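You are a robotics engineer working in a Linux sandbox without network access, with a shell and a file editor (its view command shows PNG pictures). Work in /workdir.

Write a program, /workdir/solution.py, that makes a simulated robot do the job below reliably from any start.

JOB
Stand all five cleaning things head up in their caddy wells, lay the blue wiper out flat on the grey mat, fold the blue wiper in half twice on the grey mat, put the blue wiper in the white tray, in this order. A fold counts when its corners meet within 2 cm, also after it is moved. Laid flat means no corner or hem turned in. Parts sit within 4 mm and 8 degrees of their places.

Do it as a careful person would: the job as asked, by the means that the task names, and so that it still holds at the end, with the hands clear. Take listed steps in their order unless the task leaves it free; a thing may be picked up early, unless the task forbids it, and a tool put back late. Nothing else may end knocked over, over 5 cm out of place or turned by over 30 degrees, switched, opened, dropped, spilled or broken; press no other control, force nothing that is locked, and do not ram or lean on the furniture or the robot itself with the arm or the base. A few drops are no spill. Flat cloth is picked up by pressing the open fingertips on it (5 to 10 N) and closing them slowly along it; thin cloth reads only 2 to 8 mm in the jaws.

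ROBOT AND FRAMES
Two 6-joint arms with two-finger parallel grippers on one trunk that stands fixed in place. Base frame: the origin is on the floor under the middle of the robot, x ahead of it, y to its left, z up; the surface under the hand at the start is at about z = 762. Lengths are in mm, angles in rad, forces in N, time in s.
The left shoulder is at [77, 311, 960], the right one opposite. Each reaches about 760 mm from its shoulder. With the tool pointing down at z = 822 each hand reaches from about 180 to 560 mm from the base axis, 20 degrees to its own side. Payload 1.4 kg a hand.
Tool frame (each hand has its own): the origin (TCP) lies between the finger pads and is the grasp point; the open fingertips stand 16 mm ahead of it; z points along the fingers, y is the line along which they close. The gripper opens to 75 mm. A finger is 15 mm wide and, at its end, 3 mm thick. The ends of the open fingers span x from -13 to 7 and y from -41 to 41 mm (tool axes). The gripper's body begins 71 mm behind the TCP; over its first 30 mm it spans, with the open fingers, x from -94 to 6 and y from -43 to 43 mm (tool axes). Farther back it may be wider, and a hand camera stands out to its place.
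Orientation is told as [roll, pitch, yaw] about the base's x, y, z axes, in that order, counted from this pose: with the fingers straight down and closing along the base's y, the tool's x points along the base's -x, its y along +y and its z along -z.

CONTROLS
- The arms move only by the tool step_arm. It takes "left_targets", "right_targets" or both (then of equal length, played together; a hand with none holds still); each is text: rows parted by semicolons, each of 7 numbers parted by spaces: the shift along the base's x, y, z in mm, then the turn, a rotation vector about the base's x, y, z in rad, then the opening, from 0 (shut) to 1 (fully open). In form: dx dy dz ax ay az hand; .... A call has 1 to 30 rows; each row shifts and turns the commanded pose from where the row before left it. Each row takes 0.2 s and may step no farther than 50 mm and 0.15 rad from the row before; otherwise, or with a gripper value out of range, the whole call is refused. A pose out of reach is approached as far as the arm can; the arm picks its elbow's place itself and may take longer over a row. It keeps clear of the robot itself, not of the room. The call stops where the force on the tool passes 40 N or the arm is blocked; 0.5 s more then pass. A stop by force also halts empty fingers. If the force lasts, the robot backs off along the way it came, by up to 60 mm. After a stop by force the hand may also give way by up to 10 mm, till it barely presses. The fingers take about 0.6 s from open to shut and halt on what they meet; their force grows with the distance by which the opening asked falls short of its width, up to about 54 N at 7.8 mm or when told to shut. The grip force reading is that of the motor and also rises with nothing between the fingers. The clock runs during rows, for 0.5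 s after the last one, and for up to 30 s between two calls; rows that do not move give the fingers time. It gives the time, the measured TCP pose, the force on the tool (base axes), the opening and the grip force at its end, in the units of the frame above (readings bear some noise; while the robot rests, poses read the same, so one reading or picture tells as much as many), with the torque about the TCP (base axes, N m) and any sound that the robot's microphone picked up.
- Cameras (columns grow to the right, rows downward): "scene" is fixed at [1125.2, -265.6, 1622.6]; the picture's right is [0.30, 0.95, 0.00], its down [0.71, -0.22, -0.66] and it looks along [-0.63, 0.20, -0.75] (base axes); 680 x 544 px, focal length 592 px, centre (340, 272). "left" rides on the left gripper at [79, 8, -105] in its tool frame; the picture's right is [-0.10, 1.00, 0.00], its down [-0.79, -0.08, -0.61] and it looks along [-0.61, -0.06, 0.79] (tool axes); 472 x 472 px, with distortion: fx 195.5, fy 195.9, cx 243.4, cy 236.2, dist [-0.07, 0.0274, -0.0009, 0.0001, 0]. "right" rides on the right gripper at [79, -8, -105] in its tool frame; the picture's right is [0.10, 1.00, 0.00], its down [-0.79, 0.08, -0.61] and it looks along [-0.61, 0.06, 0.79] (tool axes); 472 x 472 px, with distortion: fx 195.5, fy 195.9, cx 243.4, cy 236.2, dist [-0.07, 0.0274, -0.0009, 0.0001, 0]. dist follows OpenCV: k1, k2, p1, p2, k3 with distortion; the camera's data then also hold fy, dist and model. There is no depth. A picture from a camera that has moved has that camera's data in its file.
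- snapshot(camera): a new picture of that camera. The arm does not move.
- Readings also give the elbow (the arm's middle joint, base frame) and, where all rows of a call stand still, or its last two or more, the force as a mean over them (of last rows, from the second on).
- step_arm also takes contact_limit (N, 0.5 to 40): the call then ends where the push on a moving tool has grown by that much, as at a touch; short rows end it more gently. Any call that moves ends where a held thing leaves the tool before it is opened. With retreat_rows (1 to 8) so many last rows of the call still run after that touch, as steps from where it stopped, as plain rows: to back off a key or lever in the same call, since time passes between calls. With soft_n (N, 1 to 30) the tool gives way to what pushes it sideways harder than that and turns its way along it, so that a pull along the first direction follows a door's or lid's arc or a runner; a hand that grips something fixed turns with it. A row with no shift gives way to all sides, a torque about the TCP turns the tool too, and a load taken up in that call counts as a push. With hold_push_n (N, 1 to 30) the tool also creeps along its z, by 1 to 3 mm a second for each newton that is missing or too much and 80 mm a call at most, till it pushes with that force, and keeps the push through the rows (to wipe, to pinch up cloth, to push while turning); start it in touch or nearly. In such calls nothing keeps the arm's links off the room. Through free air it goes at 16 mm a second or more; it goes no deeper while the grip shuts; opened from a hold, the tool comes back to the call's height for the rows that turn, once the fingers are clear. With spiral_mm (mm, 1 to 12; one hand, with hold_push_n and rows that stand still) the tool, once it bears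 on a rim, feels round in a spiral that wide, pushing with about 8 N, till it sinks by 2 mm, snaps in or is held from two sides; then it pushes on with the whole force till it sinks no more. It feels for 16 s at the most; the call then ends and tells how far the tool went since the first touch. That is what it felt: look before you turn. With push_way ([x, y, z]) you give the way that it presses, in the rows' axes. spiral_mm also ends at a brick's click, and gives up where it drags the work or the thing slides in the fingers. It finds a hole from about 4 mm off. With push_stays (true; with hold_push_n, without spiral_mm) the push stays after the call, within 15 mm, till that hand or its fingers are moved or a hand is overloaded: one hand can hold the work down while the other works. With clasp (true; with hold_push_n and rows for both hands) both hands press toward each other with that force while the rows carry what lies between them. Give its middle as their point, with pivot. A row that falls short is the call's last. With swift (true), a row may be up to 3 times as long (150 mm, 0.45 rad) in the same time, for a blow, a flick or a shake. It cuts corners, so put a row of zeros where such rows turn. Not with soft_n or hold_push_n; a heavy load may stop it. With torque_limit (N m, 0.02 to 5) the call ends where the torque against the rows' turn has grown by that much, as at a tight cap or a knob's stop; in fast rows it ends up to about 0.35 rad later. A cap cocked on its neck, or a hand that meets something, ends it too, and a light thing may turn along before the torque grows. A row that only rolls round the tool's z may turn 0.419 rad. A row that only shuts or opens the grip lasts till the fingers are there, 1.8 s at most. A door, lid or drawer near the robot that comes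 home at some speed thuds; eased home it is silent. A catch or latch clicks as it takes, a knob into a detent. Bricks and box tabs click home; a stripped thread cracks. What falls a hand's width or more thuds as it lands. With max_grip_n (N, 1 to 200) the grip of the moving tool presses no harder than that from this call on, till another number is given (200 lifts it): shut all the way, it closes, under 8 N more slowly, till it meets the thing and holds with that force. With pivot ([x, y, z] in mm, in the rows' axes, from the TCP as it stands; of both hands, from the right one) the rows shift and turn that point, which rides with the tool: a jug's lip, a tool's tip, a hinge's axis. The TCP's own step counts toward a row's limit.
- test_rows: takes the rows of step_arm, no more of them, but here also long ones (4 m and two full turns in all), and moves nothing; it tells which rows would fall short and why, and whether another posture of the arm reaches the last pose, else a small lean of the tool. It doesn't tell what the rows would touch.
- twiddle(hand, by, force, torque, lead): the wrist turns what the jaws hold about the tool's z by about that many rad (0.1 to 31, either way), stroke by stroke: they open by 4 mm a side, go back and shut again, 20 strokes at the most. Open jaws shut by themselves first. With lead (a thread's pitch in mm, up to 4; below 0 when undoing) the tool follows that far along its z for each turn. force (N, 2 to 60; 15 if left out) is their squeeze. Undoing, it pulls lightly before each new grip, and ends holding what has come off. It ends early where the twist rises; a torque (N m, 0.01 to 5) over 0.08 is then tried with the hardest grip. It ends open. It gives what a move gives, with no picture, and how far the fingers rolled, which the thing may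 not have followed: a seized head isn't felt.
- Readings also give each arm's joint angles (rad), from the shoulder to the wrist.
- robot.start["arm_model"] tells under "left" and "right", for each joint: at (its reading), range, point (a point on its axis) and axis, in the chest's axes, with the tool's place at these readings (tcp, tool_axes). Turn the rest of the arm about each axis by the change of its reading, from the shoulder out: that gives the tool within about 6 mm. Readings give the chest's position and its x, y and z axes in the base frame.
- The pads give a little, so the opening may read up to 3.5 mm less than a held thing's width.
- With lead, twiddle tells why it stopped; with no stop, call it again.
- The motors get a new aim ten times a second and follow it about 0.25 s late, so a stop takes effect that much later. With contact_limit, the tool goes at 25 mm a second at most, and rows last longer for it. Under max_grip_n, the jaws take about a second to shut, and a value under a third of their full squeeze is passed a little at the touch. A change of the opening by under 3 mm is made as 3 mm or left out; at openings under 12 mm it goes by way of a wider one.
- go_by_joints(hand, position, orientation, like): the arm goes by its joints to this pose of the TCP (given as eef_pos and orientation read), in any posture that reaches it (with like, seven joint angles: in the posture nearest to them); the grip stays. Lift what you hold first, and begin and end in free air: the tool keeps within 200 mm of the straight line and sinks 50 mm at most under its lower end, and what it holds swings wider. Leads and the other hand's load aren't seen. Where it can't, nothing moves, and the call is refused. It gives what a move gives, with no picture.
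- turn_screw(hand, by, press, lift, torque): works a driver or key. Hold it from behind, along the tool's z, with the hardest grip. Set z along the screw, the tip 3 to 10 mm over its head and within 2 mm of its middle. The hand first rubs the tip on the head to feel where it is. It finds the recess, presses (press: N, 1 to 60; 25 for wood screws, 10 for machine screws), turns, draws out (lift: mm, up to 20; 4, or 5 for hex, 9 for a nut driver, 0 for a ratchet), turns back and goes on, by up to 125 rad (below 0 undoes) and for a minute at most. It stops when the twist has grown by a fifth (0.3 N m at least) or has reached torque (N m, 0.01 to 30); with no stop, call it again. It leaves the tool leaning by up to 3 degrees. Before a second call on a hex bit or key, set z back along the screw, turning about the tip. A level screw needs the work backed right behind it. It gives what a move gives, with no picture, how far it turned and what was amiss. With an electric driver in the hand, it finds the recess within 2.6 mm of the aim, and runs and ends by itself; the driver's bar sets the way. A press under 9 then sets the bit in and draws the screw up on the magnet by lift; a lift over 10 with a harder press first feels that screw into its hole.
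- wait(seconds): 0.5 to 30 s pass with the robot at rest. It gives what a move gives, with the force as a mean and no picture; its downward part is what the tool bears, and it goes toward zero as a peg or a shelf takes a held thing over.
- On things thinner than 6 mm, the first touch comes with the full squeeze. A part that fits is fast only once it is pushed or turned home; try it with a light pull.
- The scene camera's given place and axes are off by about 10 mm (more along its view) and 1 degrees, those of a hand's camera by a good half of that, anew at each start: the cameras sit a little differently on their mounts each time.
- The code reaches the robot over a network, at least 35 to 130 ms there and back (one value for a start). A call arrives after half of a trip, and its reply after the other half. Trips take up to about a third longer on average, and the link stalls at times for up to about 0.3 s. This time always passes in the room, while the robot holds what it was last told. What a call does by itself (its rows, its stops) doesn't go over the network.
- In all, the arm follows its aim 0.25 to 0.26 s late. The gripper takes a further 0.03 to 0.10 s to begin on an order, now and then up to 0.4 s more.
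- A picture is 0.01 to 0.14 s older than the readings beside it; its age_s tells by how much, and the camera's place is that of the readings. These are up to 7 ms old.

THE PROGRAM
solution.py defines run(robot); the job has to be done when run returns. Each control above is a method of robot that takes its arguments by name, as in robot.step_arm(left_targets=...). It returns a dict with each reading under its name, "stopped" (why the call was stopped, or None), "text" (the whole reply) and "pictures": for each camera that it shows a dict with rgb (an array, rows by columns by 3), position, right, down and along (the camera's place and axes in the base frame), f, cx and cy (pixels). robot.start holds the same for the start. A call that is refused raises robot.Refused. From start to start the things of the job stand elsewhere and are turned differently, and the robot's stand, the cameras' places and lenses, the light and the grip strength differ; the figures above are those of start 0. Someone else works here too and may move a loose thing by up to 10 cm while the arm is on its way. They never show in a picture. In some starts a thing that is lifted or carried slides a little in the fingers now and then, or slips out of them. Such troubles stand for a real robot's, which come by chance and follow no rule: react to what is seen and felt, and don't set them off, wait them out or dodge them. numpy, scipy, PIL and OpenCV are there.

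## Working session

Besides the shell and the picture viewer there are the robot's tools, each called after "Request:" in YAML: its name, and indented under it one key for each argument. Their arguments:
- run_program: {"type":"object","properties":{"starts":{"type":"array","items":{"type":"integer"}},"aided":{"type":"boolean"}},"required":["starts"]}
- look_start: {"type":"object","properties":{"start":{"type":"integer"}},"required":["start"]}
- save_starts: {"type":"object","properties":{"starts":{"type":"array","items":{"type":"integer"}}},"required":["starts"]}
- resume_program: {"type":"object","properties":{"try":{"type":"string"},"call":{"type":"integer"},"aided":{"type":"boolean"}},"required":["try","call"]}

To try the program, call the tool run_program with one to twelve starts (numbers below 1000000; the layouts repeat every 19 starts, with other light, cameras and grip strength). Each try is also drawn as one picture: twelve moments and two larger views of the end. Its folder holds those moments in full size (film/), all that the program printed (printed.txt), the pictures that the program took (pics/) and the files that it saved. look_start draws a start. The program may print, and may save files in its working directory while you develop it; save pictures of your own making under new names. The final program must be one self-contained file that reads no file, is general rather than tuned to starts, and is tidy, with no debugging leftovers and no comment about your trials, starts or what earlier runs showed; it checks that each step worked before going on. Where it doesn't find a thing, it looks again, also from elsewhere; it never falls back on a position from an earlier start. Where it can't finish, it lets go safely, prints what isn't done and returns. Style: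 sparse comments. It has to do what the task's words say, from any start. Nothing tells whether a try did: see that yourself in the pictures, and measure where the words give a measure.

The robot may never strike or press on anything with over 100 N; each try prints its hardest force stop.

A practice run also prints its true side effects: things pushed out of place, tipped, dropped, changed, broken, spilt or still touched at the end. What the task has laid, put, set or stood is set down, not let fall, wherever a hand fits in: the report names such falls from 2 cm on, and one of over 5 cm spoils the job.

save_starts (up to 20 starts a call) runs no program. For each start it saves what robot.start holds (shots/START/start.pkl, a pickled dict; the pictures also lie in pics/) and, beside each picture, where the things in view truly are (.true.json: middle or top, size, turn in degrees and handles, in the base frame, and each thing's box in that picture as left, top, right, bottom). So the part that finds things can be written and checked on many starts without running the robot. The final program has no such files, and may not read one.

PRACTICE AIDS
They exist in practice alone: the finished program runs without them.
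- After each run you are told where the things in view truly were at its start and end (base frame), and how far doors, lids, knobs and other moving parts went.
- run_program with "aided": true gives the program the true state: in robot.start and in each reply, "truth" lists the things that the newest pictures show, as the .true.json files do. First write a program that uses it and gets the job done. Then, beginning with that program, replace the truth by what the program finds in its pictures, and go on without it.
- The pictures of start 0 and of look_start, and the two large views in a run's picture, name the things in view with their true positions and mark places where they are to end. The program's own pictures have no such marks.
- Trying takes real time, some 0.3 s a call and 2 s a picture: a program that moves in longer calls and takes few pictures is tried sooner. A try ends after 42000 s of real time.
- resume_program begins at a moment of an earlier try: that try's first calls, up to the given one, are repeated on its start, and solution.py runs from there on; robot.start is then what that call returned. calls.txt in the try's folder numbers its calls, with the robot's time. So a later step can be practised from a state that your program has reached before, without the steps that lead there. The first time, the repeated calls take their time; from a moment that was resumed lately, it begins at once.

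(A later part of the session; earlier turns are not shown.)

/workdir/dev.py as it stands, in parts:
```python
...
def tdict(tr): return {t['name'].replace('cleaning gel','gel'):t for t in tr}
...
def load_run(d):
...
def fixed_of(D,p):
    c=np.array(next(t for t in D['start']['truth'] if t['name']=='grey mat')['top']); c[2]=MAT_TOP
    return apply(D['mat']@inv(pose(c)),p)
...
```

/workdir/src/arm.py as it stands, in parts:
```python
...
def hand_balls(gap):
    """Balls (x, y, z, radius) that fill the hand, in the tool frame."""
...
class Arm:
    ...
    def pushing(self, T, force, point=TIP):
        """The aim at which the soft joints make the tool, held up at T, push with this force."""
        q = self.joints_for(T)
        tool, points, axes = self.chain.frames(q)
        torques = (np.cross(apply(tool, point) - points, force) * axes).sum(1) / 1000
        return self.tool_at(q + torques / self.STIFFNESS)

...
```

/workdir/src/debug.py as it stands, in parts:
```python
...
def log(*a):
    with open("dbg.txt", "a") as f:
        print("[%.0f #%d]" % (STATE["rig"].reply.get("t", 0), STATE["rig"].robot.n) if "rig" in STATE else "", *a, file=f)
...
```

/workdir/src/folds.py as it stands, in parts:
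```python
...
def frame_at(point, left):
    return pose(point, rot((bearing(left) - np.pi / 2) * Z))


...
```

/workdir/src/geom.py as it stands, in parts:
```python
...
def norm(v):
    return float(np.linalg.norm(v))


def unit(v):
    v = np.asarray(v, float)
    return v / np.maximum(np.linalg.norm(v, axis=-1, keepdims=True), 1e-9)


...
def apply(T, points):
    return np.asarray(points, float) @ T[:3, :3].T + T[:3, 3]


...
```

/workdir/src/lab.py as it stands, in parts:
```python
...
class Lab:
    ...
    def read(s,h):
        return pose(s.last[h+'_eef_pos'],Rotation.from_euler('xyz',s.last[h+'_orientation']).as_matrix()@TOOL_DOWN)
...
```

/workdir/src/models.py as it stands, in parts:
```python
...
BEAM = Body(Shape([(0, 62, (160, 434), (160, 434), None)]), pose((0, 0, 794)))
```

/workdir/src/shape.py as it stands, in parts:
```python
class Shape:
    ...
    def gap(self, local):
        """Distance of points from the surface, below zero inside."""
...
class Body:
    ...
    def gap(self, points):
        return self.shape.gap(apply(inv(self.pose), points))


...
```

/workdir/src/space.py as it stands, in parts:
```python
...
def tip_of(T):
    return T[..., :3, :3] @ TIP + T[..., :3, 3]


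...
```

```bash
cd /workdir && grep -E '#(1[4-8][0-9])\]' runs/117_start77/dbg.txt | grep -vE 'register' | grep -E 'pen|at |gap|rim|in |home|stood' | cut -c1-130 | sed -E 's/ +/ /g'; echo; grep -E '#(1[0-4][0-9]|2[789][0-9]|3[01][0-9]|5[34][0-9])\]' runs/117_start88/dbg.txt | grep -E 'bru|at |gap|rim|in |home|stood' | cut -c1-130 | sed -E 's/ +/ /g; s/^\[[0-9]+ //'; cat src/find.py
```

```text
[247 #140] at [ 2. -0.4 2.8] [ 0.2 -2.8 10.1]
[249 #141] gap -1.0 29.2
[256 #144] sight0 pen s0.92 f44 u0.00 [-1.1 1.5 -2.6] tilt 90/90 [0. 0. 0.1]
[258 #146] sight0 pen s0.94 f45 u0.00 [-1.2 0.4 -2.6] tilt 90/90 [ 0. -0. 0.]
[265 #152] stood [-0.1 -0.3 0.1]
[265 #152] home [-0.4 0.2 -1.8] [0.4 0.3 0.9]
[280 #164] locate pen s0.79 f136 u0.94 [-0.3 0.6 -1. ] tilt 90/90 
[280 #164] MOVE flux pen True cost 0.9 lean 1.1 h76 up 1
[285 #166] confirm pen s0.91 f52 u0.90 [ 0.5 -2.1 -0. ] tilt 90/90 0.90
[287 #168] confirm pen s0.36 f58 u0.70 [-53. -57.7 0.5] tilt 90/90 0.35
[292 #172] at [ 2.1 -1.1 1.5] [-0.3 -0.3 -0.2]
[294 #173] gap -1.0 28.8
[302 #176] sight0 pen s0.00 f0 u0.00 [ -5.7 5.7 -75.3] tilt 0/2 [-0. -0. -0.]
[303 #178] sight0 pen s0.00 f0 u0.00 [ -4.5 6.2 -75.1] tilt 1/1 [0. 0. 0.]
[311 #182] rim [-0.9 -0.3 -0.3] way [-0.5 0.9 0. ] 0.0 ease 8.0 angle 0.29
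[317 #183] in [-11.5 5.5 -21. ] [-1.5 0.6 0. ]
[318 #184] home [-14.8 4.6 -10.8] [-2.3 -0.9 -0.5]

#104] rim [0.5 1.5 3. ] way [-1. 0.1 0. ] -0.0 ease 8.0 angle 0.24
#105] in [ -1.4 0.6 -14. ] [-4.8 -0.6 -1.3]
#106] home [-1. 0.2 -0.3] [-1.3 0.3 0.5]
#109] MOVE board brush True cost 4.3 lean 0.9 h48 up 1
#111] confirm bru s0.65 f49 u0.76 [1.6 0.4 0.8] tilt 89/90 0.76
#113] confirm bru s0.63 f118 u0.85 [ 1.7 -0.5 0.6] tilt 89/90 0.87
#117] at [-0.9 -0.2 -0. ] [-0.5 0.5 1.4]
#118] gap -0.8000000000000007 33.5
#121] sight0 bru s0.72 f47 u0.00 [ 0.1 -1.9 1.9] tilt 3/3 [ 0.6 -0.3 0.3]
#123] sight0 bru s0.72 f47 u0.00 [-0.1 -1.8 0.8] tilt 0/1 [-0.1 0. 0.3]
#128] rim [1.2 0.1 1.7] way [0.6 0.8 0. ] 0.5 ease 7.6 angle 0.24
#130] in [3. 4.6 0.2] [2.6 1.7 3.4]
#130] home [ 3. 4.6 30.2] [2.6 1.7 3.4]
#133] sight0 bru s0.72 f47 u0.00 [ 0.2 -2. 1.4] tilt 1/1 [-0. 0. 0.2]
#138] rim [ 0.4 -0.7 -9.2] way [ 0.8 -0.6 0. ] 0.6 ease 8.0 angle 0.24
#140] in [33.5 -1.1 53.4] [ 1. 2.3 13.7]
#140] home [32.1 0.1 83.4] [ 1. 2.3 13.7]
#143] sight0 bru s0.34 f38 u0.00 [ 8. -2.4 -50.8] tilt 8/8 [-0.3 0.1 0.3]
#143] TROUBLE the hand can't bring the board brush to its place l reach -0.21 1/2 j3 beam 331 room -25 caddy apart 505
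#148] sight0 bru s0.37 f41 u0.00 [26.9 46.3 -1.6] tilt 90/91 [-0.1 0.1 0.2]
#278] locate bru s0.86 f119 u0.93 [0.5 0.1 0.7] tilt 0/0 
#278] MOVE board brush True cost 1.4 lean 0.3 h56 up 1
#280] confirm bru s0.85 f58 u0.84 [1.1 0.7 0.9] tilt 0/0 0.84
#282] confirm bru s0.80 f112 u0.91 [0.6 0.7 1.2] tilt 0/0 0.86
#286] at [ 0. -0.2 -0.5] [-1.2 0. 0.4]
#287] gap 1.1999999999999993 37.1
#290] sight0 bru s0.56 f18 u0.00 [ 0.7 -1.1 1.7] tilt 1/1 [ 0.1 0.1 -0. ]
#292] sight0 bru s0.15 f1 u0.00 [ 0.6 -0.4 0.9] tilt 0/1 [ 0. 0.1 -0. ]
#297] rim [-0.3 -0.6 -9.7] way [ 0.8 -0.6 0. ] -0.7 ease 7.3 angle 0.24
#299] in [ 0.4 -3.6 1.8] [ 5.6 -1. 2.9]
#299] home [ 0.4 -3.6 31.8] [ 5.6 -1. 2.9]
#302] sight0 bru s0.19 f2 u0.00 [0.7 1.9 4.9] tilt 0/1 [ 0. 0.2 -0. ]
#307] rim [ -0.6 -0.8 -12.9] way [ 0.8 -0.6 0. ] -0.7 ease 7.8 angle 0.24
#309] in [ 3.4 -4.6 2.8] [-3.5 -0.2 1.2]
#309] home [ 2.1 -3.4 32.8] [-3.5 -0.2 1.2]
#312] sight0 bru s0.36 f4 u0.00 [2.3 2.2 1.9] tilt 1/1 [ 0. 0.4 -0. ]
#317] rim [ -0.3 0. -10. ] way [ 0.8 -0.6 0. ] -0.7 ease 7.7 angle 0.24
#319] in [ 5.2 -7.5 2.2] [ 4.2 -0.5 4.7]
#319] home [ 5.4 -10. 32.2] [ 4.2 -0.5 4.7]
#531] confirm bru s0.80 f62 u0.87 [ 1.7 0.7 -0.4] tilt 0/0 0.87
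#533] confirm bru s0.77 f125 u0.94 [ 1.9 0.8 -0.4] tilt 0/0 0.88
#537] at [-0. -0. -1.5] [ 0.1 -0.9 0.7]
#538] gap 1.8000000000000007 33.1
#541] sight0 bru s0.41 f22 u0.00 [ 3. -0.1 -0.9] tilt 1/1 [ 0.1 0.7 -0.1]
#543] sight0 bru s0.38 f18 u0.00 [ 3.2 0.1 -0.3] tilt 1/1 [ 0. 0.4 -0.3]
#547] rim [-1.3 0.3 -3.6] way [0.6 0.8 0. ] 0.7 ease 6.9 angle 0.24
#548] in [ 0.3 1.7 -12. ] [ 2.6 1.1 -0.2]
#549] home [0.7 0.9 0.4] [1.1 0.1 0.3]
MARKS = {"alcohol dispenser": 1, "swab tube": 1, "flux pen": 0, "board brush": 2, "gel bottle": 0}
CELL = 5.0
FIELD = np.stack(np.meshgrid(np.arange(150, 860, CELL), np.arange(-720, 760, CELL), [0], indexing="ij"), -1)[:, :, 0]


def agreed(views, points, colour):
    """The share of the views that show this colour at each point."""
    found, shown = np.sum([view.evidence(points, colour) for view in views], 0)
    return np.float32(found / (shown + 0.3))


def section_support(views, section, feet, axes, others=()):
    """How well a section's colour shows on the near side of a thing, and not beside it."""
    foot, top, half, _, colour = section
    middles = feet[..., None, :] + axes[..., None, :] * np.linspace(foot, top, 3 + int(top - foot) // 20)[1:-1, None]
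    total, weights = 0, 0.3
    for view in views:
        across = np.cross(axes[..., None, :], unit(view.eye - middles))
        found, shown = view.evidence(middles + np.min(half) * np.cross(unit(across), axes[..., None, :]), colour)
        shown = shown & ~hidden(middles, view.eye, others) if others else shown
        beside = sum(view.evidence(middles + way * (np.max(half) + 10) * unit(across), colour)[0] for way in (-1, 1))
        sharpness = np.minimum(2 * view.focal[0] / np.linalg.norm(view.eye - middles, axis=-1), 1)
        weight = shown * sharpness ** 2 * np.clip(np.linalg.norm(across, axis=-1) * 2 - 0.4, 0, 1)
        total += (weight * found * (1 - beside * (0.25 if colour in ("white", "frosted", "black") else 0.5))).mean(-1)
        weights += weight.mean(-1)
    return (total + 0.15 * bool(others)) / weights


def support(views, shape, poses, others=()):
    shares = [section_support(views, section, poses[..., :3, 3], poses[..., :3, 2], others) for section in shape.sections if section[4]]
    return np.exp(np.log(np.add(shares, 0.02)).mean(0))


def lying(yaw):
    return rot(yaw * Z) @ rot(np.pi / 2 * X)


def likely_poses(views, name):
    """Poses, standing or lying, at which the pictures show a cleaning thing's colours; the best first."""
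    shape, poses = SHAPES[name], []
    mark, thickness = shape.sections[MARKS[name]], np.min(shape.sections[0][2])
    height = (mark[0] + mark[1]) / 2
    best = lambda score, count: FIELD.reshape(-1, 3)[np.argsort(-score.ravel())[:count]]
    poses += [pose(foot + TABLE * Z) for foot in best(section_support(views, mark, FIELD + TABLE * Z, Z), 150)]
    for z in (TABLE + thickness, TABLE + RAIL + thickness):
        found = agreed(views, FIELD + z * Z, mark[4])
        found = cv2.blur(found, (3, 3)) - cv2.blur(found, (13, 13))
        spots = np.concatenate([best(found, 100), best(found * (found == ndimage.maximum_filter(found, 5)), 40)]) + z * Z
        poses += [pose(spot - height * R[:, 2], R) for R in map(lying, np.arange(48) * np.pi / 24) for spot in spots]
    poses = np.array(poses)
    return distinct(poses, support(views, shape, poses), shape.length * Z)


def distinct(poses, scores, end, count=5):
    kept = []
    while len(kept) < count and scores.max() > 0.1:
        kept.append(poses[scores.argmax()])
        moved = poses - kept[-1]
        scores = np.where(np.linalg.norm(moved[:, :3, 3], axis=1) + np.linalg.norm(moved[:, :3] @ np.r_[end, 1], axis=1) < 30 * len(kept), 0, scores)
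    return kept


def likely_boxes(views, colour, half, z, yaws, free=True):
    """Poses of level rectangles of this colour that stand out from what is round them."""
    own, bare = (agreed(views, FIELD + z * Z, name) * free for name in (colour, "table"))
    ticks = np.arange(-40, 41) * CELL
    offsets = np.stack(np.meshgrid(ticks, ticks, [0], indexing="ij"), -1)[:, :, 0]
    poses, scores = [], []
    for yaw in yaws:
        out = (np.abs(offsets @ rot(yaw * Z))[..., :2] - half).max(-1)
        inner, ring = (np.float32(mask / mask.sum()) for mask in (out < 0, (out > 0) & (out < 25)))
        score = cv2.filter2D(own, -1, inner - ring) - cv2.filter2D(bare, -1, inner)
        poses.append(pose(FIELD.reshape(-1, 3)[score.argmax()] + TABLE * Z, rot(yaw * Z)))
        scores.append(score.max())
    return distinct(np.array(poses), np.array(scores), half[0] * X, 3)


def fitted(views, shape, poses, others=(), reaches=(7, 4, 2, 2)):
    """The body whose outline fits the pictures best, starting from each of these poses."""
    bodies = []
    for T in poses:
        tilt = 0.7 if T[2, 2] > 0.99 else 8 if T[2, 2] > 0.1 else 1.5
        bodies.append(Body(shape, T, spread_of(vec(1, 1, 0.3 if tilt < 1 else 0.5) * reaches[0], (tilt, tilt, 5))))
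        align(views, bodies[-1:], reaches, others)
        bodies[-1].spread = None
        bodies[-1].support = float(support(views, shape, bodies[-1].pose, others)) if shape in SHAPES.values() else 1.0
    return max(bodies, key=merit, default=None)


def merit(body):
    return body.share * body.support * body.found ** 0.5


def refitted(views, old, others, enough):
    """A body fitted near its old pose or, where too little of its outline is found there, farther off."""
    near = fitted(views, old.shape, [old.pose], others)
    if near.share > enough:
        return near
    far = fitted(views, old.shape, [old.pose], others, (20, 14, 9, 6, 4, 2, 2))
    return far if merit(far) > 1.3 * merit(near) else near


def locate_tray(rig):
    arm, views, beside = rig.right, [], rig.mat.gap(FIELD + MAT_TOP * Z) > 5
    for place in (None, tool_pose((480, -330, 970), 0, 0.4, 0), tool_pose((480, -150, 970), -0.8, 0.4, -0.8)):
        if place is not None:
            rig.travel(arm, leaned(arm, place)[0])
        views.append(rig.look("scene" if place is None else arm.side))
        tray = fitted(views, TRAY, likely_boxes(views, "tray", (110, 110), TABLE + 12, np.arange(18) * np.pi / 36, beside))
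        compare(rig, "tray", "wiper tray", tray) if 0 else log("tray", tray and "%.2f" % tray.share, tray and truth(rig, "wiper tray") and level(tray.pose[:3, 3] - fixed(rig, truth(rig, "wiper tray")["top"])))  #DBG
        if tray and tray.share > 0.45:
            rig.solids["tray"] = tray
            return tray.pose
    raise Trouble("the white tray isn't in sight")
```

```bash
cd /workdir && grep -E '^#(12[4-9]|13[0-9]|140|29[1-9]) ' runs/117_start88/trace.txt | cut -c1-190 | sed -E 's/ +/ /g'; grep -n "def align" -A62 src/shape.py; grep -n "def match_outline" -A40 src/shape.py
```

```text
#124 229.5 l n30 d [ 11.2 7.8 111.4] lag [-0.2 0.8 4.5] q [-0.14, -0.8, 0.61, -0.62, -0.18, -0.02] F [-2.5 -1.6 -1.3] 
#125 235.3 l n26 d [ 9. 6.5 96.9] lag [-0.1 0.9 6.8] q [-0.17, -0.64, 0.12, -0.76, -0.35, 0.33] F [-0.9 -0.7 -1.2] 
#126 236.1 l n1 d [-0.8 -0.1 4.2] lag [-1.1 1.1 5.6] q [-0.21, -0.66, 0.2, -0.41, -0.25, 0.21] F [-0.3 -1.1 -1.2] 
#127 236.8 l n1 d [-1.2 0.3 -4.5] lag [-0.6 1.3 6.3] q [-0.23, -0.76, 0.35, -0.8, -0.28, 0.37] F [2.2 0.9 1.1] 
#128 237.8 l n1 d [ 0.6 0.3 -1.2] lag [-0.4 1.6 5.5] q [-0.25, -0.57, 0.13, -0.53, -0.27, 0.15] F [1.6 0.4 1.3] 
#129 244.4 l n30 d [ -7.3 6.9 -138.1] lag [-0.7 0.1 -2.4] q [0.06, -0.09, 0.52, -0.38, 0.35, 0.24] F [-0.6 0.5 0.4] 
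#130 250.0 l n25 d [ -16.3 -16.6 -103. ] lag [-6.4 0.1 -8.5] q [0.28, 0.17, 1.02, 0.27, 1.68, 0.11] F [2.6 1.7 3.4] 
#131 251.8 l n6 d [ 6.4 -0.1 33.5] lag [-1.1 1.1 1.1] q [-0.12, -0.36, 0.4, 0.14, 0.12, -0.47] F [0. 0.2 0.1] 
#132 252.6 l n1 d [-2.6 -4.7 -0.2] lag [-0.8 1.7 1.7] q [-0.16, -0.77, 1.0, -0.42, 0.21, -0.33] F [-3.6 -1.5 0.2] 
#134 259.4 l n30 d [ 37. 3.5 131.2] lag [-0.3 0.5 5.4] q [0.1, -1.4, 1.44, -1.28, 0.55, 0.06] F [3.7 1.6 0.6] 
#135 262.0 l n10 d [11.8 1.1 43.9] lag [ 0.3 -1.7 6.7] q [0.37, -1.06, 0.66, -0.88, 0.7, -0.0] F [-4.4 -0.8 -3.2] 
#136 262.8 l n1 d [ 1.7 -3. -0.4] lag [ 0.9 -0.9 2.9] q [0.34, -0.89, 1.14, -1.36, 0.8, 0.3] F [-0.5 -1. -0.3] 
#137 263.8 l n2 d [ 0.4 0.8 -6.9] lag [-0.7 1.1 1.8] q [0.07, -1.17, 1.76, -1.41, 0.7, 0.09] F [5.3 0.1 1.3] 
#138 264.6 l n1 d [-1.7 2. -3.2] lag [-0.8 2. 3.3] q [-0.07, -1.46, 2.09, -1.72, 0.52, -0.15] F [1.7 0.7 0.5] 
#139 271.1 l n30 d [ -28.4 -3.3 -131.5] lag [-1.9 2.5 -2.3] q [-0.34, -0.79, 2.02, -1.17, -0.13, -0.34] F [-2.1 -1. -0.3] 
#140 274.7 l n15 d [-25.9 5.9 -68.5] lag [-28.5 4.2 -62.7] q [0.46, 4.88, 2.15, 2.72, 6.4, 0.2] F [ 1. 2.3 13.7] 
#291 510.0 l n1 d [ 0.6 -1.9 -22.8] lag [1.2 1.4 5.4] q [-0.15, -0.44, -0.35, 0.18, -0.01, -0.11] F [-5.3 -0.7 -0.5] 
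#293 517.0 l n30 d [ 43.2 -6.4 145. ] lag [ 0.9 -0.1 4.6] q [0.17, 0.17, -1.12, 0.52, 0.58, 0.12] F [-2.8 -0.4 -1.9] 
#294 519.2 l n7 d [ 9.8 -1.5 33.7] lag [-0.1 -2. -0.3] q [0.28, -0.04, 0.15, -0.07, 0.25, -0.03] F [5.2 0.7 2. ] 
#295 520.4 l n3 d [ -1.9 -3.3 -11.6] lag [-1.2 0.2 5.7] q [0.03, -0.93, 0.65, -0.49, 0.2, 0.16] F [1.9 0.3 0.2] 
#296 521.1 l n1 d [-0.3 2.2 3.4] lag [-0.8 1.1 7.5] q [-0.1, -0.58, -0.35, 0.13, 0.02, -0.02] F [ 0.5 -0.2 -0.7] 
#297 521.9 l n1 d [ 0.5 0.8 -0.1] lag [-0.2 1.8 7.3] q [-0.19, -0.44, -0.52, 0.15, -0.05, -0.08] F [ 0.7 0.7 -1.8] 
#298 528.6 l n30 d [ -25.8 -2.5 -118.2] lag [-0.9 2.4 -2.6] q [-0.37, 0.34, -0.17, 0.33, -0.45, -0.39] F [ 0.4 -0.8 -0.7] 
#299 532.5 l n17 d [-31.9 12.5 -83. ] lag [-6.4 4.9 -7.4] q [-0.54, 0.5, 0.57, 0.66, -0.02, -0.42] F [ 5.6 -1. 2.9] 
133:def align(views, bodies, reaches=(8, 4, 2, 2), others=()):
134-    """Moves the uncertain cameras and bodies until the outlines lie on the pictures' edges."""
135-    free = [item for item in (*views, *bodies) if item.spread is not None]
136-    slot = {id(item): slice(6 * k, 6 * k + 6) for k, item in enumerate(free)}
137-    start = [item.pose for item in free]
138-    # The last unknown is how many pixels outside the true outline the edges show.
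139-    prior = np.eye(6 * len(free) + 1) * (4 if all(view.spread is None for view in views) else 1e6)
140-    for item in free:
141-        prior[slot[id(item)], slot[id(item)]] = np.linalg.inv(item.spread)
142-    x = np.zeros(len(prior))
143-    solids = [body for body in (*bodies, *others) if body.shape.length > 3]
144-    for reach in reaches:
145-        matches = [(view, body, match_outline(view, body, reach, solids)) for view in views for body in bodies]
146-        matches = [match for match in matches if match[2] is not None]
147-        for scale in (reach / 2, reach / 4, reach / 5):
148-            info, pull = np.zeros_like(prior), np.zeros_like(x)
149-            tally = {id(body): [0.0, 1e-6] for body in bodies}
150-            for view, body, (point, found, normal, weight, total) in matches:
151-                world = apply(body.pose, point)
152-                pixels = view.project(world)
153-                miss = ((pixels - found) * normal).sum(1) + x[-1]
154-                slope = np.stack([((view.project(world + 0.1 * a) - pixels) * normal).sum(1) * 10 for a in (X, Y, Z)], 1)
155-                J = np.zeros((len(point), len(x)))
156-                J[:, -1] = 1
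157-                for item, sign in ((view, -1), (body, 1)):
158-                    if id(item) in slot:
159-                        J[:, slot[id(item)]] = sign * np.c_[slope, np.cross(world - item.pose[:3, 3], slope)]
160-                w = weight / (1 + (miss / max(scale, 0.5)) ** 2) ** 2 / (0.7 + 0.3 * reach) ** 2 * 2
161-                info += J.T @ (J * w[:, None])
162-                pull += J.T @ (w * miss)
163-                tally[id(body)][0] += weight[np.abs(miss) < 1.2].sum()
164-                tally[id(body)][1] += total
165-            x -= np.linalg.solve(info + prior, pull + prior @ x)
166-            x[-1] = np.clip(x[-1], -1, 1)
167-            for item, first in zip(free, start):
168-                item.pose = nudged(first, x[slot[id(item)]])
169-    for body in bodies:
170-        body.found, body.share = tally[id(body)][0], tally[id(body)][0] / tally[id(body)][1]
171-    for item in free:
172-        item.info = info[slot[id(item)], slot[id(item)]]
112:def match_outline(view, body, reach, solids):
113-    point, tangent, out, weight, colour = body.shape.outline(apply(inv(body.pose), view.eye))
114-    world = apply(body.pose, point)
115-    pixels = view.project(world)
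116-    keep = view.shows(pixels)
117-    keep[keep] = ~hidden(world[keep], view.eye, solids)
118-    if not keep.any():
119-        return None
120-    point, world, pixels, weight = point[keep], world[keep], pixels[keep], weight[keep]
121-    tangent = view.project(world + 0.1 * tangent[keep] @ body.pose[:3, :3].T) - pixels
122-    normal = unit(np.c_[tangent[:, 1], -tangent[:, 0]])
123-    outward = view.project(world + 0.1 * out[keep] @ body.pose[:3, :3].T) - pixels
124-    normal *= np.where((outward * normal).sum(1) < 0, -1, 1)[:, None]
125-    weight = weight * np.minimum(np.linalg.norm(tangent, axis=1) * 10 * body.shape.step / 3, 1.5)
126-    found, good = find_edges(view, pixels, normal, colour[keep], reach, body.shape.beside)
127-    # A pale thing's edge need not show against the mat.
128-    unseen = np.isin(colour[keep], ("white", "frosted")) & ~good
129-    weight *= 1 - 0.8 * unseen * likeness(view.sample(pixels + 4 * normal), "white")
130-    return point[good], found[good], normal[good], weight[good], weight.sum()
131-
132-
133-def align(views, bodies, reaches=(8, 4, 2, 2), others=()):
134-    """Moves the uncertain cameras and bodies until the outlines lie on the pictures' edges."""
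135-    free = [item for item in (*views, *bodies) if item.spread is not None]
136-    slot = {id(item): slice(6 * k, 6 * k + 6) for k, item in enumerate(free)}
137-    start = [item.pose for item in free]
138-    # The last unknown is how many pixels outside the true outline the edges show.
139-    prior = np.eye(6 * len(free) + 1) * (4 if all(view.spread is None for view in views) else 1e6)
140-    for item in free:
141-        prior[slot[id(item)], slot[id(item)]] = np.linalg.inv(item.spread)
142-    x = np.zeros(len(prior))
143-    solids = [body for body in (*bodies, *others) if body.shape.length > 3]
144-    for reach in reaches:
145-        matches = [(view, body, match_outline(view, body, reach, solids)) for view in views for body in bodies]
146-        matches = [match for match in matches if match[2] is not None]
147-        for scale in (reach / 2, reach / 4, reach / 5):
148-            info, pull = np.zeros_like(prior), np.zeros_like(x)
149-            tally = {id(body): [0.0, 1e-6] for body in bodies}
150-            for view, body, (point, found, normal, weight, total) in matches:
151-                world = apply(body.pose, point)
152-                pixels = view.project(world)
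```

```bash
cd /workdir && cat src/kin.py; cat src/plan.py
```

```text
def turns(axis, angles):
    """Rotation matrices about one axis for an array of angles."""
    K = np.cross(np.eye(3), axis)
    angles = np.asarray(angles, float)[..., None, None]
    return np.eye(3) + np.sin(angles) * K + (1 - np.cos(angles)) * (K @ K)


class Chain:
    """Kinematics of an arm with a base turn, three parallel joints and two crossing wrist joints."""

    JOINTS = [0, 1, 3, 4, 5, 6]

    def __init__(self, start, side):
        model = start["arm_model"][side]
        chest = pose(start["chest position"])
        pick = lambda key: np.array(model[key], float)[self.JOINTS]
        self.at, self.range = pick("at"), pick("range")
        self.point, self.axis = apply(chest, pick("point")), unit(pick("axis"))
        R = Rotation.from_matrix(np.array(model["tool_axes"], float).T).as_matrix()
        self.tool = chest @ pose(model["tcp"], R)
        self.base = self.point[0]
        self.outward = np.cross(self.axis[1], Z)
        wrist = self.point[4] + self.axis[4] * ((self.point[5] - self.point[4]) @ self.axis[4])
        self.wrist = apply(inv(self.tool), wrist)
        self.links = self.in_plane(np.array([*self.point[1:4], wrist]))

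    def in_plane(self, points):
        """Height plus i times reach: a turn of the parallel joints is then a complex factor."""
        return points[..., 2] + 1j * ((points - self.base) @ self.outward)

    def frames(self, q):
        """Tool pose, joint points and joint axes for joint angles (..., 6)."""
        q = np.asarray(q, float)
        R, t = np.broadcast_to(np.eye(3), q.shape[:-1] + (3, 3)), np.zeros(3)
        points, axes = [], []
        for j in range(6):
            points.append(R @ self.point[j] + t)
            axes.append(R @ self.axis[j])
            R = R @ turns(self.axis[j], q[..., j] - self.at[j])
            t = points[j] - R @ self.point[j]
        T = np.zeros(q.shape[:-1] + (4, 4))
        T[..., :3, :3], T[..., :3, 3], T[..., 3, 3] = R, t, 1
        return T @ self.tool, np.stack(points, -2), np.stack(axes, -2)

    def forward(self, q):
        return self.frames(q)[0]

    def inverse(self, T):
        """Joint angles (elbow up) for tool poses (..., 4, 4); beyond its reach the elbow's is far out of range."""
        R = T[..., :3, :3]
        wrist = R @ self.wrist + T[..., :3, 3] - self.base
        swing = wrap(np.arctan2(wrist[..., 1], wrist[..., 0]) - bearing(self.outward))
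        M = turns(Z, -swing) @ R @ self.tool[:3, :3].T
        across, fifth, sixth = self.axis[1], self.axis[4], self.axis[5]
        aim = M @ sixth
        slope, level = across @ np.cross(fifth, sixth), across @ sixth
        sway = np.arcsin(np.clip(aim @ across * np.sign(slope), -1, 1)) - np.arctan(level / slope)
        flat = lambda v: v[..., 2] + 1j * (v @ self.outward)
        pitch = np.angle(flat(aim) / flat(turns(fifth, sway) @ sixth))
        spun = np.swapaxes(turns(across, pitch) @ turns(fifth, sway), -1, -2) @ M @ fifth
        roll = np.arctan2(spun @ np.cross(sixth, fifth), spun @ fifth)
        upper, fore, last = np.diff(self.links)
        span = (wrist[..., 2] + self.base[2] + 1j * np.hypot(wrist[..., 0], wrist[..., 1])
                - last * np.exp(1j * pitch) - self.links[0])
        cosine = (np.abs(span) ** 2 - abs(upper) ** 2 - abs(fore) ** 2) / (2 * abs(upper) * abs(fore))
        elbow = np.arccos(np.clip(cosine, -1, 1)) - np.angle(fore / upper)
        shoulder = np.angle(span / (upper + fore * np.exp(1j * elbow)))
        q = self.at + np.stack([swing * self.axis[0, 2], shoulder, elbow - np.clip(cosine - 1, 0, 0.2) * 5,
                                pitch - shoulder - elbow, sway, roll], -1)
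        middle = self.range.mean(1)
        return middle + wrap(q - middle)

    def margin(self, q):
        """How far the joints are from their ends; a nearly straight elbow counts as one."""
        low = self.range[:, 0] + vec(0, 0, 0.25, 0, 0.1, 0)
        high = self.range[:, 1] - vec(0, 0, 0, 0, 0.1, 0)
        return np.minimum(q - low, high - q).min(-1)

    def loads(self, q):
        """Rough gravity torques on the joints, N m."""
        T, points, axes = self.frames(q)
        hand = T[..., :3, :3] @ vec(-45, 0, -90) + T[..., :3, 3]
        centres = np.concatenate([(points[..., 1:5, :] + points[..., 2:6, :]) / 2, hand[..., None, :]], -2)
        weights = vec(11.8, 8.8, 4.4, 3.9, 6.9) * (np.arange(1, 6) >= np.arange(6)[:, None])
        moments = weights @ centres - weights.sum(1)[:, None] * points
        return (np.cross(moments, -Z) * axes).sum(-1) / 1000
GRIP_HEIGHTS = {"alcohol dispenser": (37, 44, 52), "swab tube": (44, 58), "flux pen": (42, 49, 56, 66, 76),
                "board brush": (48, 56, 66, 76, 86), "gel bottle": (37, 46)}
SQUEEZE = {"alcohol dispenser": 30, "swab tube": 20, "flux pen": 35, "board brush": 40, "gel bottle": 20}
DEPTH, WIDER = 30.0, 13.0
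ANY_SPIN, FLIPS = np.arange(24) * np.pi / 12, np.array([0, np.pi])
# The place is given in the caddy's frame; a move that doesn't go home ends on the mat.
Move = namedtuple("Move", "cost name grasp spin home place")


def spun(T, spins):
    return T @ np.array([pose(R=R) for R in turns(Z, np.atleast_1d(spins))]).reshape(np.shape(spins) + (4, 4))


def seat(caddy, well):
    return caddy.pose @ pose((WELLS[well][0], 0, CADDY_TOP - DEPTH))


def width_in(shape, grasp):
    half = shape.sections[0][2]
    return 2 * (half if shape.round else np.abs(grasp[:2, 1]) @ half)


def filling(shape):
    """Balls that fill a thing, in its own frame."""
    heights = np.linspace(shape.radius * 0.7, shape.length - shape.radius * 0.7, 7)
    return np.c_[np.outer(heights, Z), np.full(7, shape.radius)]


def homes(rig, name):
    return spun(seat(rig.solids["caddy"], name), ANY_SPIN if SHAPES[name].round else FLIPS)


def free_places(rig, name, standing):
    """Poses for a thing on a free part of the mat, each with its half turn next."""
    shape = SHAPES[name]
    spots = [rig.mat.pose[:3, 3] + (x, y, 0) for x in (-60, 0, 70) for y in (60, 130)]
    poses = [pose(spot, rot(yaw / 2 * Z)) if standing else
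             pose(spot + np.min(shape.sections[0][2]) * Z, lying(yaw)) @ pose(-shape.length / 2 * Z)
             for spot in spots for yaw in ANY_SPIN[::2]]
    gaps = [min(body.gap(apply(T, filling(shape)[:, :3])).min() for other, body in rig.solids.items() if other != name) for T in poses]
    return np.concatenate([spun(T, FLIPS) for T, gap in zip(poses, gaps) if gap >= min(60, max(gaps) - 20)])


def grasps(name, standing):
    """Tool poses in a thing's frame, each with a cost. With a lean above zero the camera sees the thing's foot."""
    shape, found = SHAPES[name], []
    if standing:
        ways = [(lean, 7 * np.sin(lean) - 3 * np.cos(lean), 0.8 * abs(lean - 0.15) + 2 * max(-lean, 0)) for lean in np.arange(-0.75, 1.21, 0.15)]
    else:
        ways = [(sign * lean, sign * (under - corner * np.cos(lean) - np.sin(lean)), abs(lean - 1.1) + cost + 0.04 * (10 - under) ** 2)
                for sign, corner, cost in ((1, 8, 0), (-1, 5, 3.5)) for lean in np.arange(0.7, 1.51, 0.1) for under in (3.5, 6.5, 10)]
    for side, height, (lean, deeper, cost) in itertools.product((np.pi / 2, 0)[:1 + (standing and not shape.round)], GRIP_HEIGHTS[name], ways):
        grasp = at_tip(height * Z + deeper * heading(side), tool_pose((0, 0, 0), side, lean, side))
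        hand = hand_balls(width_in(shape, grasp) + WIDER)
        if (shape.gap(apply(grasp, hand[:, :3])) - hand[:, 3]).min() > 4:
            found.append((grasp, cost + 0.005 * abs(height - 0.45 * shape.length)))
    return (np.array(column) for column in zip(*found))


def crowding(gap, least=2.0, ample=14.0):
    return np.where(gap < least, np.inf, (1.5 * np.maximum(ample - gap, 0) / (ample - least)) ** 2)


class Ways:
    """The costs of moving a thing: by grasp, by the pose in which it is taken and by the pose in which it is set down."""

    def __init__(self, rig, name, sources, targets=None, failed=(), grasp=None):
        self.rig, self.name, self.sources, self.home = rig, name, sources, targets is None
        self.targets = homes(rig, name) if self.home else targets
        self.grasps, self.cost = grasps(name, sources[0, 2, 2] > 0.7) if grasp is None else (grasp[None], np.zeros(1))
        for move in failed:
            self.cost += (move.name == name) * 2 * (np.linalg.norm(self.grasps - move.grasp, axis=(1, 2)) < 5)
        self.ends = [self.rate(sources, WIDER) if grasp is None else (np.zeros((1, 1)), {}), self.rate(self.targets, 8)]

    def rate(self, poses, wider):
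        """What each grasp at each pose costs by itself, and what each other thing adds when loose and when stowed."""
        count = 1200 // len(poses)
        owns, extras = zip(*(self.rate_some(self.grasps[k:k + count], poses, wider) for k in range(0, len(self.grasps), count)))
        return np.concatenate(owns), {name: np.concatenate([extra[name] for extra in extras], 1) for name in extras[0]}

    def rate_some(self, grasps, poses, wider):
        arm, solids, shape = self.rig.left, self.rig.solids, SHAPES[self.name]
        tools = poses @ grasps[:, None]
        joints = np.array([arm.joints_for(pose(rise * Z) @ tools) for rise in (0, 60)])
        own = crowding(arm.chain.margin(joints).min(0), 0.06, 0.25) / 2 + 6 * np.abs(tools[..., 2, 1])
        own += crowding(joints[..., 2].min(0), 0.4, 1.0)
        able = np.isfinite(own)
        extras = {name: np.zeros((2,) + own.shape) for name in SHAPES if name in solids and name != self.name}
        if not able.any():
            return own, extras
        widths = np.array([round(width_in(shape, grasp)) for grasp in grasps])[able.nonzero()[0]]
        centres, radii = arm.balls(tools[able], 0)
        for width in set(widths):
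            centres[widths == width] = arm.balls(tools[able][widths == width], width + wider)[0]
        centres, radii = centres[:, len(arm.load):], radii[len(arm.load):]
        heights = centres[..., 2] - radii - TABLE
        own[able] += crowding(heights[:, radii < 15].min(1), -2.5, 0) + crowding(heights[:, radii > 15].min(1), 8, 60) / 2
        own[able] += crowding(np.min([room((centres + rise * Z, radii), []) for rise in (0, 35, 70)], 0), 2, 24)
        gap = lambda body: nearness((centres, radii), body)
        own[able] += sum(crowding(gap(solids[name]), 0.5, 5) / 2 for name in ("caddy", "rest") if name in solids)
        sight = np.linspace(poses[able.nonzero()[1], :3, 3], centres[:, -13], 12, axis=1) + 35 * Z, np.full(12, 5.0)
        for name in extras:
            for extra, body in zip(extras[name], (solids[name], Body(SHAPES[name], seat(solids["caddy"], name)))):
                extra[able] = crowding(gap(body)) + (nearness(sight, body) < 0)
                extra[:, body.gap(poses[:, :3, 3] + 12 * poses[:, :3, 2]) < np.min(shape.sections[0][2]) - 4] = np.inf
        return own, extras

    def costs(self, done):
        taking, setting = (own + sum(extra[int(name in done)] for name, extra in extras.items()) for own, extras in self.ends)
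        return self.cost[:, None], taking, setting

    def onward(self, done):
        """The least cost from each source pose or its half turn."""
        grasping, taking, setting = self.costs(done)
        return (grasping + taking + setting.min(1, keepdims=True)).min(0).reshape(-1, 2).min(1).repeat(2)

    def best(self, done=(), more=0):
        grasping, taking, setting = self.costs(done)
        costs = grasping + taking.min(1, keepdims=True) + setting + more
        grasp, target = np.unravel_index(costs.argmin(), costs.shape)
        spin = inv(self.sources[0]) @ self.sources[taking[grasp].argmin()]
        return Move(costs.min(), self.name, self.grasps[grasp], spin, self.home, inv(self.rig.solids["caddy"].pose) @ self.targets[target])


def plan_moves(rig, names, failed=()):
    """The moves that stow these things, in the order that leaves the hand the most room."""
    rolls = np.add.outer(FLIPS, (0, -0.13, 0.13, -0.26, 0.26, -0.39, 0.39)).ravel()
    direct, detours = {}, {name: [] for name in names}
    for name in names:
        body = rig.solids[name]
        lies = body.pose[2, 2] < 0.7
        sources = spun(body.pose, FLIPS if not body.shape.round else rolls if lies else ANY_SPIN)
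        direct[name] = Ways(rig, name, sources, failed=failed)
        if max(direct[name].best(done).cost for done in ((), names)) > 4:
            # On the mat the hand can take a thing anew from a better side.
            for standing in (True, False)[:1 + lies]:
                stops = free_places(rig, name, standing)
                detours[name].append((Ways(rig, name, sources, stops, failed), Ways(rig, name, stops), 3 if standing else 1))

    @functools.cache
    def best(name, done):
        moves = [there.best(done, onward.onward(done) + more) for there, onward, more in detours[name]]
        return min([direct[name].best(done), *moves], key=lambda move: move.cost)

    def total(moves):
        return sum(min(move.cost, 100 - k) - k * sum(other.name == move.name for other in failed) for k, move in enumerate(moves))

    return min(([best(name, frozenset(order[:k])) for k, name in enumerate(order)] for order in itertools.permutations(names)), key=total)
```

```bash
cd /workdir
cat > t_1.py <<'E'
# fold-1 budget: pinch places and offsets (far half minus near half)
exec(open('dev.py').read())
A=[]
for d in sorted(sum([glob.glob('runs/%s_*'%r) for r in sys.argv[1:]],[])):
    if not os.path.exists(d+'/log.pkl'): continue
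    D=load_run(d); L=D['log']; own=lambda e:(lambda t: t and fixed_of(D,np.array(t['own_corners'])))(tdict(e['truth'] or []).get('blue wiper'))
    for i,e in enumerate(L):
        if e['tag']=='half' and e['cam']=='scene':
          try:
            h=next(x for x in L[i::-1] if x['tag']=='hover'); l=next(x for x in L[i::-1] if x['tag']=='lifted'); g=next(x for x in L[i::-1] if x['tag']=='hang'); w=next(x for x in L[i::-1] if x['tag']=='down'); c0,c1,c2,c3=own(h),own(e),own(g),own(w)
            o=np.argsort(c0[:,1]); T,B=o[:2],o[2:]; T=T[np.argsort(c0[T,0])]; B=B[np.argsort(c0[B,0])]; R=frame_at(Z,c1[B].mean(0)-c1[T].mean(0))[:3,:3]
            p=[2*(c0[P].mean(0)-tip_of(l['tools'][s]))@unit(c0[P[1]]-c0[P[0]]) for P,s in ((T,'right'),(B,'left'))]
            row=np.r_[p,[(c2[P[0]]-c2[P[1]])[2] for P in (T,B)],[((c3[P[1]]-c3[P[0]])@R)[0] for P in (T,B)],*[((c1[P[1]]-c1[P[0]])@R)[:2] for P in (T,B)],norm(c1[B[0]]-c1[T[0]]),norm(c1[B[1]]-c1[T[1]])]; A.append(row)
            print(d[14:],e['n'],'pinch %3.0f %3.0f hang %3.0f %3.0f down %3.0f %3.0f T(%3.0f,%3.0f) B(%3.0f,%3.0f) len %.0f %.0f'%tuple(row))
          except Exception as x: print(d,e['n'],'?')
print(np.median(A,0), np.std(A,0))
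E
python3 t_1.py 107 117; grep -h "left hand was stopped" runs/1[01]7*/dbg.txt | cut -c1-150
```

```text
57 415 pinch   5  -0 hang   7  -2 down   4   2 T(  5, -4) B(  1, -8) len 291 287
63 788 pinch   5   7 hang  -2  10 down  -1  12 T( -3, -1) B( 11,  2) len 288 291
64 291 pinch  13   7 hang   8  -4 down   8  -3 T(  7,  3) B( -3,  5) len 289 291
69 364 pinch   1   9 hang   6   0 down   9   4 T(  9,  1) B(  4, -3) len 294 289
71 294 pinch   2   9 hang   7  -0 down   9   2 T(  8, -3) B(  2, -0) len 286 289
73 336 pinch  10  10 hang   5   4 down   3  11 T(  4, -7) B( 11,-10) len 293 290
74 294 pinch  10   5 hang   4  -0 down   7   3 T(  6,  2) B(  2, -4) len 291 285
74 540 pinch   6   3 hang  -0   1 down   1   3 T( -0,  0) B(  2,  4) len 285 289
78 626 pinch   8   4 hang   9  -3 down   3   6 T(  3, -6) B(  5, -5) len 287 289
79 382 pinch   5   8 hang  -0  -0 down   3   4 T(  2,  3) B(  2, -1) len 290 286
79 566 pinch   1   5 hang   1  -2 down   7   4 T(  5,  3) B(  2, -3) len 293 287
79 833 pinch   5   0 hang   7  -5 down   3  -5 T(  3, -5) B( -4, -7) len 290 289
80 357 pinch   9   8 hang   8  -2 down   7   0 T(  6,  5) B( -0, -1) len 291 285
81 365 pinch   3   9 hang   3  -7 down   7  -2 T(  6,  9) B( -3,-41) len 294 244
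82 418 pinch   8   2 hang  10  -4 down   8   1 T(  8, -0) B(  2, -3) len 289 286
82 582 pinch   9  -0 hang  12  -3 down   5   4 T(  5, -2) B(  4,  1) len 284 288
84 445 pinch  10   1 hang   3   4 down   2   3 T(  1,  2) B(  1, -2) len 294 290
84 572 pinch  10  -2 hang   2   8 down   1  18 T(  1,  6) B( 18,  4) len 294 292
84 747 pinch   9  -1 hang   3   8 down   3   4 T(  2,  7) B(  2,  7) len 293 293
86 297 pinch   8   2 hang   9   9 down   6   9 T(  5, -6) B(  9, -5) len 290 291
86 447 pinch   7   3 hang   4  -3 down   7  -1 T(  7,  0) B(  0,  4) len 289 292
86 601 pinch  27   1 hang   8   1 down   5   3 T(  5, -2) B(  3,  1) len 288 292
88 712 pinch  10  -5 hang  11  -2 down   8   2 T(  9, -2) B(  3, -3) len 291 290
89 658 pinch  15   7 hang  12  -2 down  13   0 T( 13,  9) B(  2, -8) len 287 269
91 293 pinch  17   3 hang   7  -1 down   9   2 T(  9,  2) B(  2, -1) len 291 288
[  8.23   3.42   7.    -1.     6.45   2.89   5.33   0.41   1.88  -2.08 290.5  288.79] [5.36 3.91 3.79 4.45 3.13 4.85 3.41 4.52 4.74 8.78 2.8  9.72]
[222 #114] TROUBLE the left hand was stopped l reach 0.38 0/2 j2 beam 12 room 2 rest apart 485
[340 #176] TROUBLE the left hand was stopped l reach 0.37 0/2 j2 beam 10 room 2 rest apart 479
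[369 #192] TROUBLE the left hand was stopped l reach 0.24 0/2 j2 beam 5 room 5 rest apart 512
[398 #208] TROUBLE the left hand was stopped l reach 0.24 0/2 j2 beam 5 room 5 alcohol dispenser apart 512
[426 #224] TROUBLE the left hand was stopped l reach 0.24 0/2 j2 beam 5 room 5 alcohol dispenser apart 512
[454 #240] TROUBLE the left hand was stopped l reach 0.36 0/2 j2 beam 10 room 0 rest apart 491
[484 #258] TROUBLE the left hand was stopped l reach 0.31 1/2 j5 beam 16 room 4 rest apart 512
[512 #275] TROUBLE the left hand was stopped l reach 0.26 0/2 j2 beam 3 room 3 alcohol dispenser apart 477
[541 #291] TROUBLE the left hand was stopped l reach 0.38 0/2 j2 beam 10 room 2 rest apart 479
[197 #114] TROUBLE the left hand was stopped l reach 0.27 0/2 j2 beam 3 room 3 alcohol dispenser apart 477
[312 #184] TROUBLE the left hand was stopped l reach 0.37 0/2 j2 beam 12 room 2 rest apart 499
[336 #200] TROUBLE the left hand was stopped l reach 0.24 0/2 j2 beam 4 room 4 rest apart 510
```

```bash
cd /workdir && grep -n "BEAM" src/models.py; cat > t_b.py <<'E'
exec(open('dev.py').read())
for d in ('runs/107_start63','runs/117_start82'):
    D=load_run(d); L=D['log']
    for i,e in enumerate(L):
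        nxt=L[i+1]['tag'] if i+1<len(L) else ''
        if e['cam']=='left' and (e['tag']=='trouble' or e['tag']=='hover' and nxt=='sight'):
            T=e['tools']['left']; h=hand_balls(e['gaps']['left']); g=BEAM.gap(apply(T,h[:,:3]))-h[:,3]; k=g.argmin()
            if g[k]<60: print(d[5:],e['n'],e['tag'],'tip',tip_of(T).round(),'z',T[:3,2].round(1),'x',T[:3,0].round(1),'gap %.0f'%g[k],h[k].round(),apply(T,h[k,:3]).round(),'cam %.0f'%g[-1])
E
python3 t_b.py
```

```text
38:BEAM = Body(Shape([(0, 62, (160, 434), (160, 434), None)]), pose((0, 0, 794)))
107_start63 115 trouble tip [207. 346. 803.] z [-0.3  0.3 -0.9] x [0.  1.  0.3] gap 21 [-80. -28. -58.  14.] [195. 246. 855.] cam 104
107_start63 177 trouble tip [205. 356. 825.] z [-0.2  0.3 -0.9] x [0.1 0.9 0.3] gap 20 [-80. -28. -58.  14.] [191. 252. 869.] cam 123
107_start63 193 trouble tip [204. 359. 804.] z [-0.1  0.1 -1. ] x [-0.   1.   0.1] gap 18 [-30. -24. -40.  10.] [188. 324. 859.] cam 84
107_start63 209 trouble tip [203. 367. 804.] z [-0.1  0.1 -1. ] x [-0.   1.   0.1] gap 17 [-30. -24. -40.  10.] [187. 331. 860.] cam 84
107_start63 225 trouble tip [203. 375. 805.] z [-0.1  0.1 -1. ] x [-0.   1.   0.1] gap 17 [-56. -24. -40.  10.] [187. 314. 859.] cam 85
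107_start63 241 trouble tip [204. 367. 825.] z [-0.3  0.4 -0.9] x [0.1 0.9 0.4] gap 20 [-80. -28. -58.  14.] [191. 263. 869.] cam 122
107_start63 259 trouble tip [205. 382. 775.] z [-0.3  0.1 -1. ] x [-0.   1.   0.1] gap 23 [ -6. -27. -58.  14.] [197. 369. 852.] cam 75
107_start63 276 trouble tip [206. 346. 818.] z [-0.1  0.3 -1. ] x [0.  1.  0.3] gap 17 [-80. -27. -58.  14.] [187. 247. 870.] cam 108
107_start63 292 trouble tip [205. 358. 825.] z [-0.2  0.4 -0.9] x [0.1 0.9 0.3] gap 19 [-80. -28. -58.  14.] [190. 254. 869.] cam 123
107_start63 306 hover tip [205. 375. 804.] z [-0.3  0.1 -1. ] x [0.  1.  0.1] gap 26 [-56. -24. -40.  10.] [196. 313. 860.] cam 94
117_start82 115 trouble tip [207. 342. 818.] z [-0.1  0.3 -1. ] x [0.  1.  0.3] gap 17 [-80. -28. -58.  14.] [188. 243. 870.] cam 108
117_start82 185 trouble tip [203. 354. 813.] z [-0.3  0.3 -0.9] x [0.1 1.  0.3] gap 19 [-80. -28. -58.  14.] [191. 255. 867.] cam 110
117_start82 201 trouble tip [206. 364. 800.] z [-0.1  0.1 -1. ] x [-0.   1.   0.1] gap 18 [-80. -27. -58.  14.] [188. 276. 870.] cam 82
117_start82 215 hover tip [205. 371. 806.] z [-0.3  0.1 -1. ] x [0.  1.  0.1] gap 26 [-56. -24. -40.  10.] [196. 309. 861.] cam 95
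```

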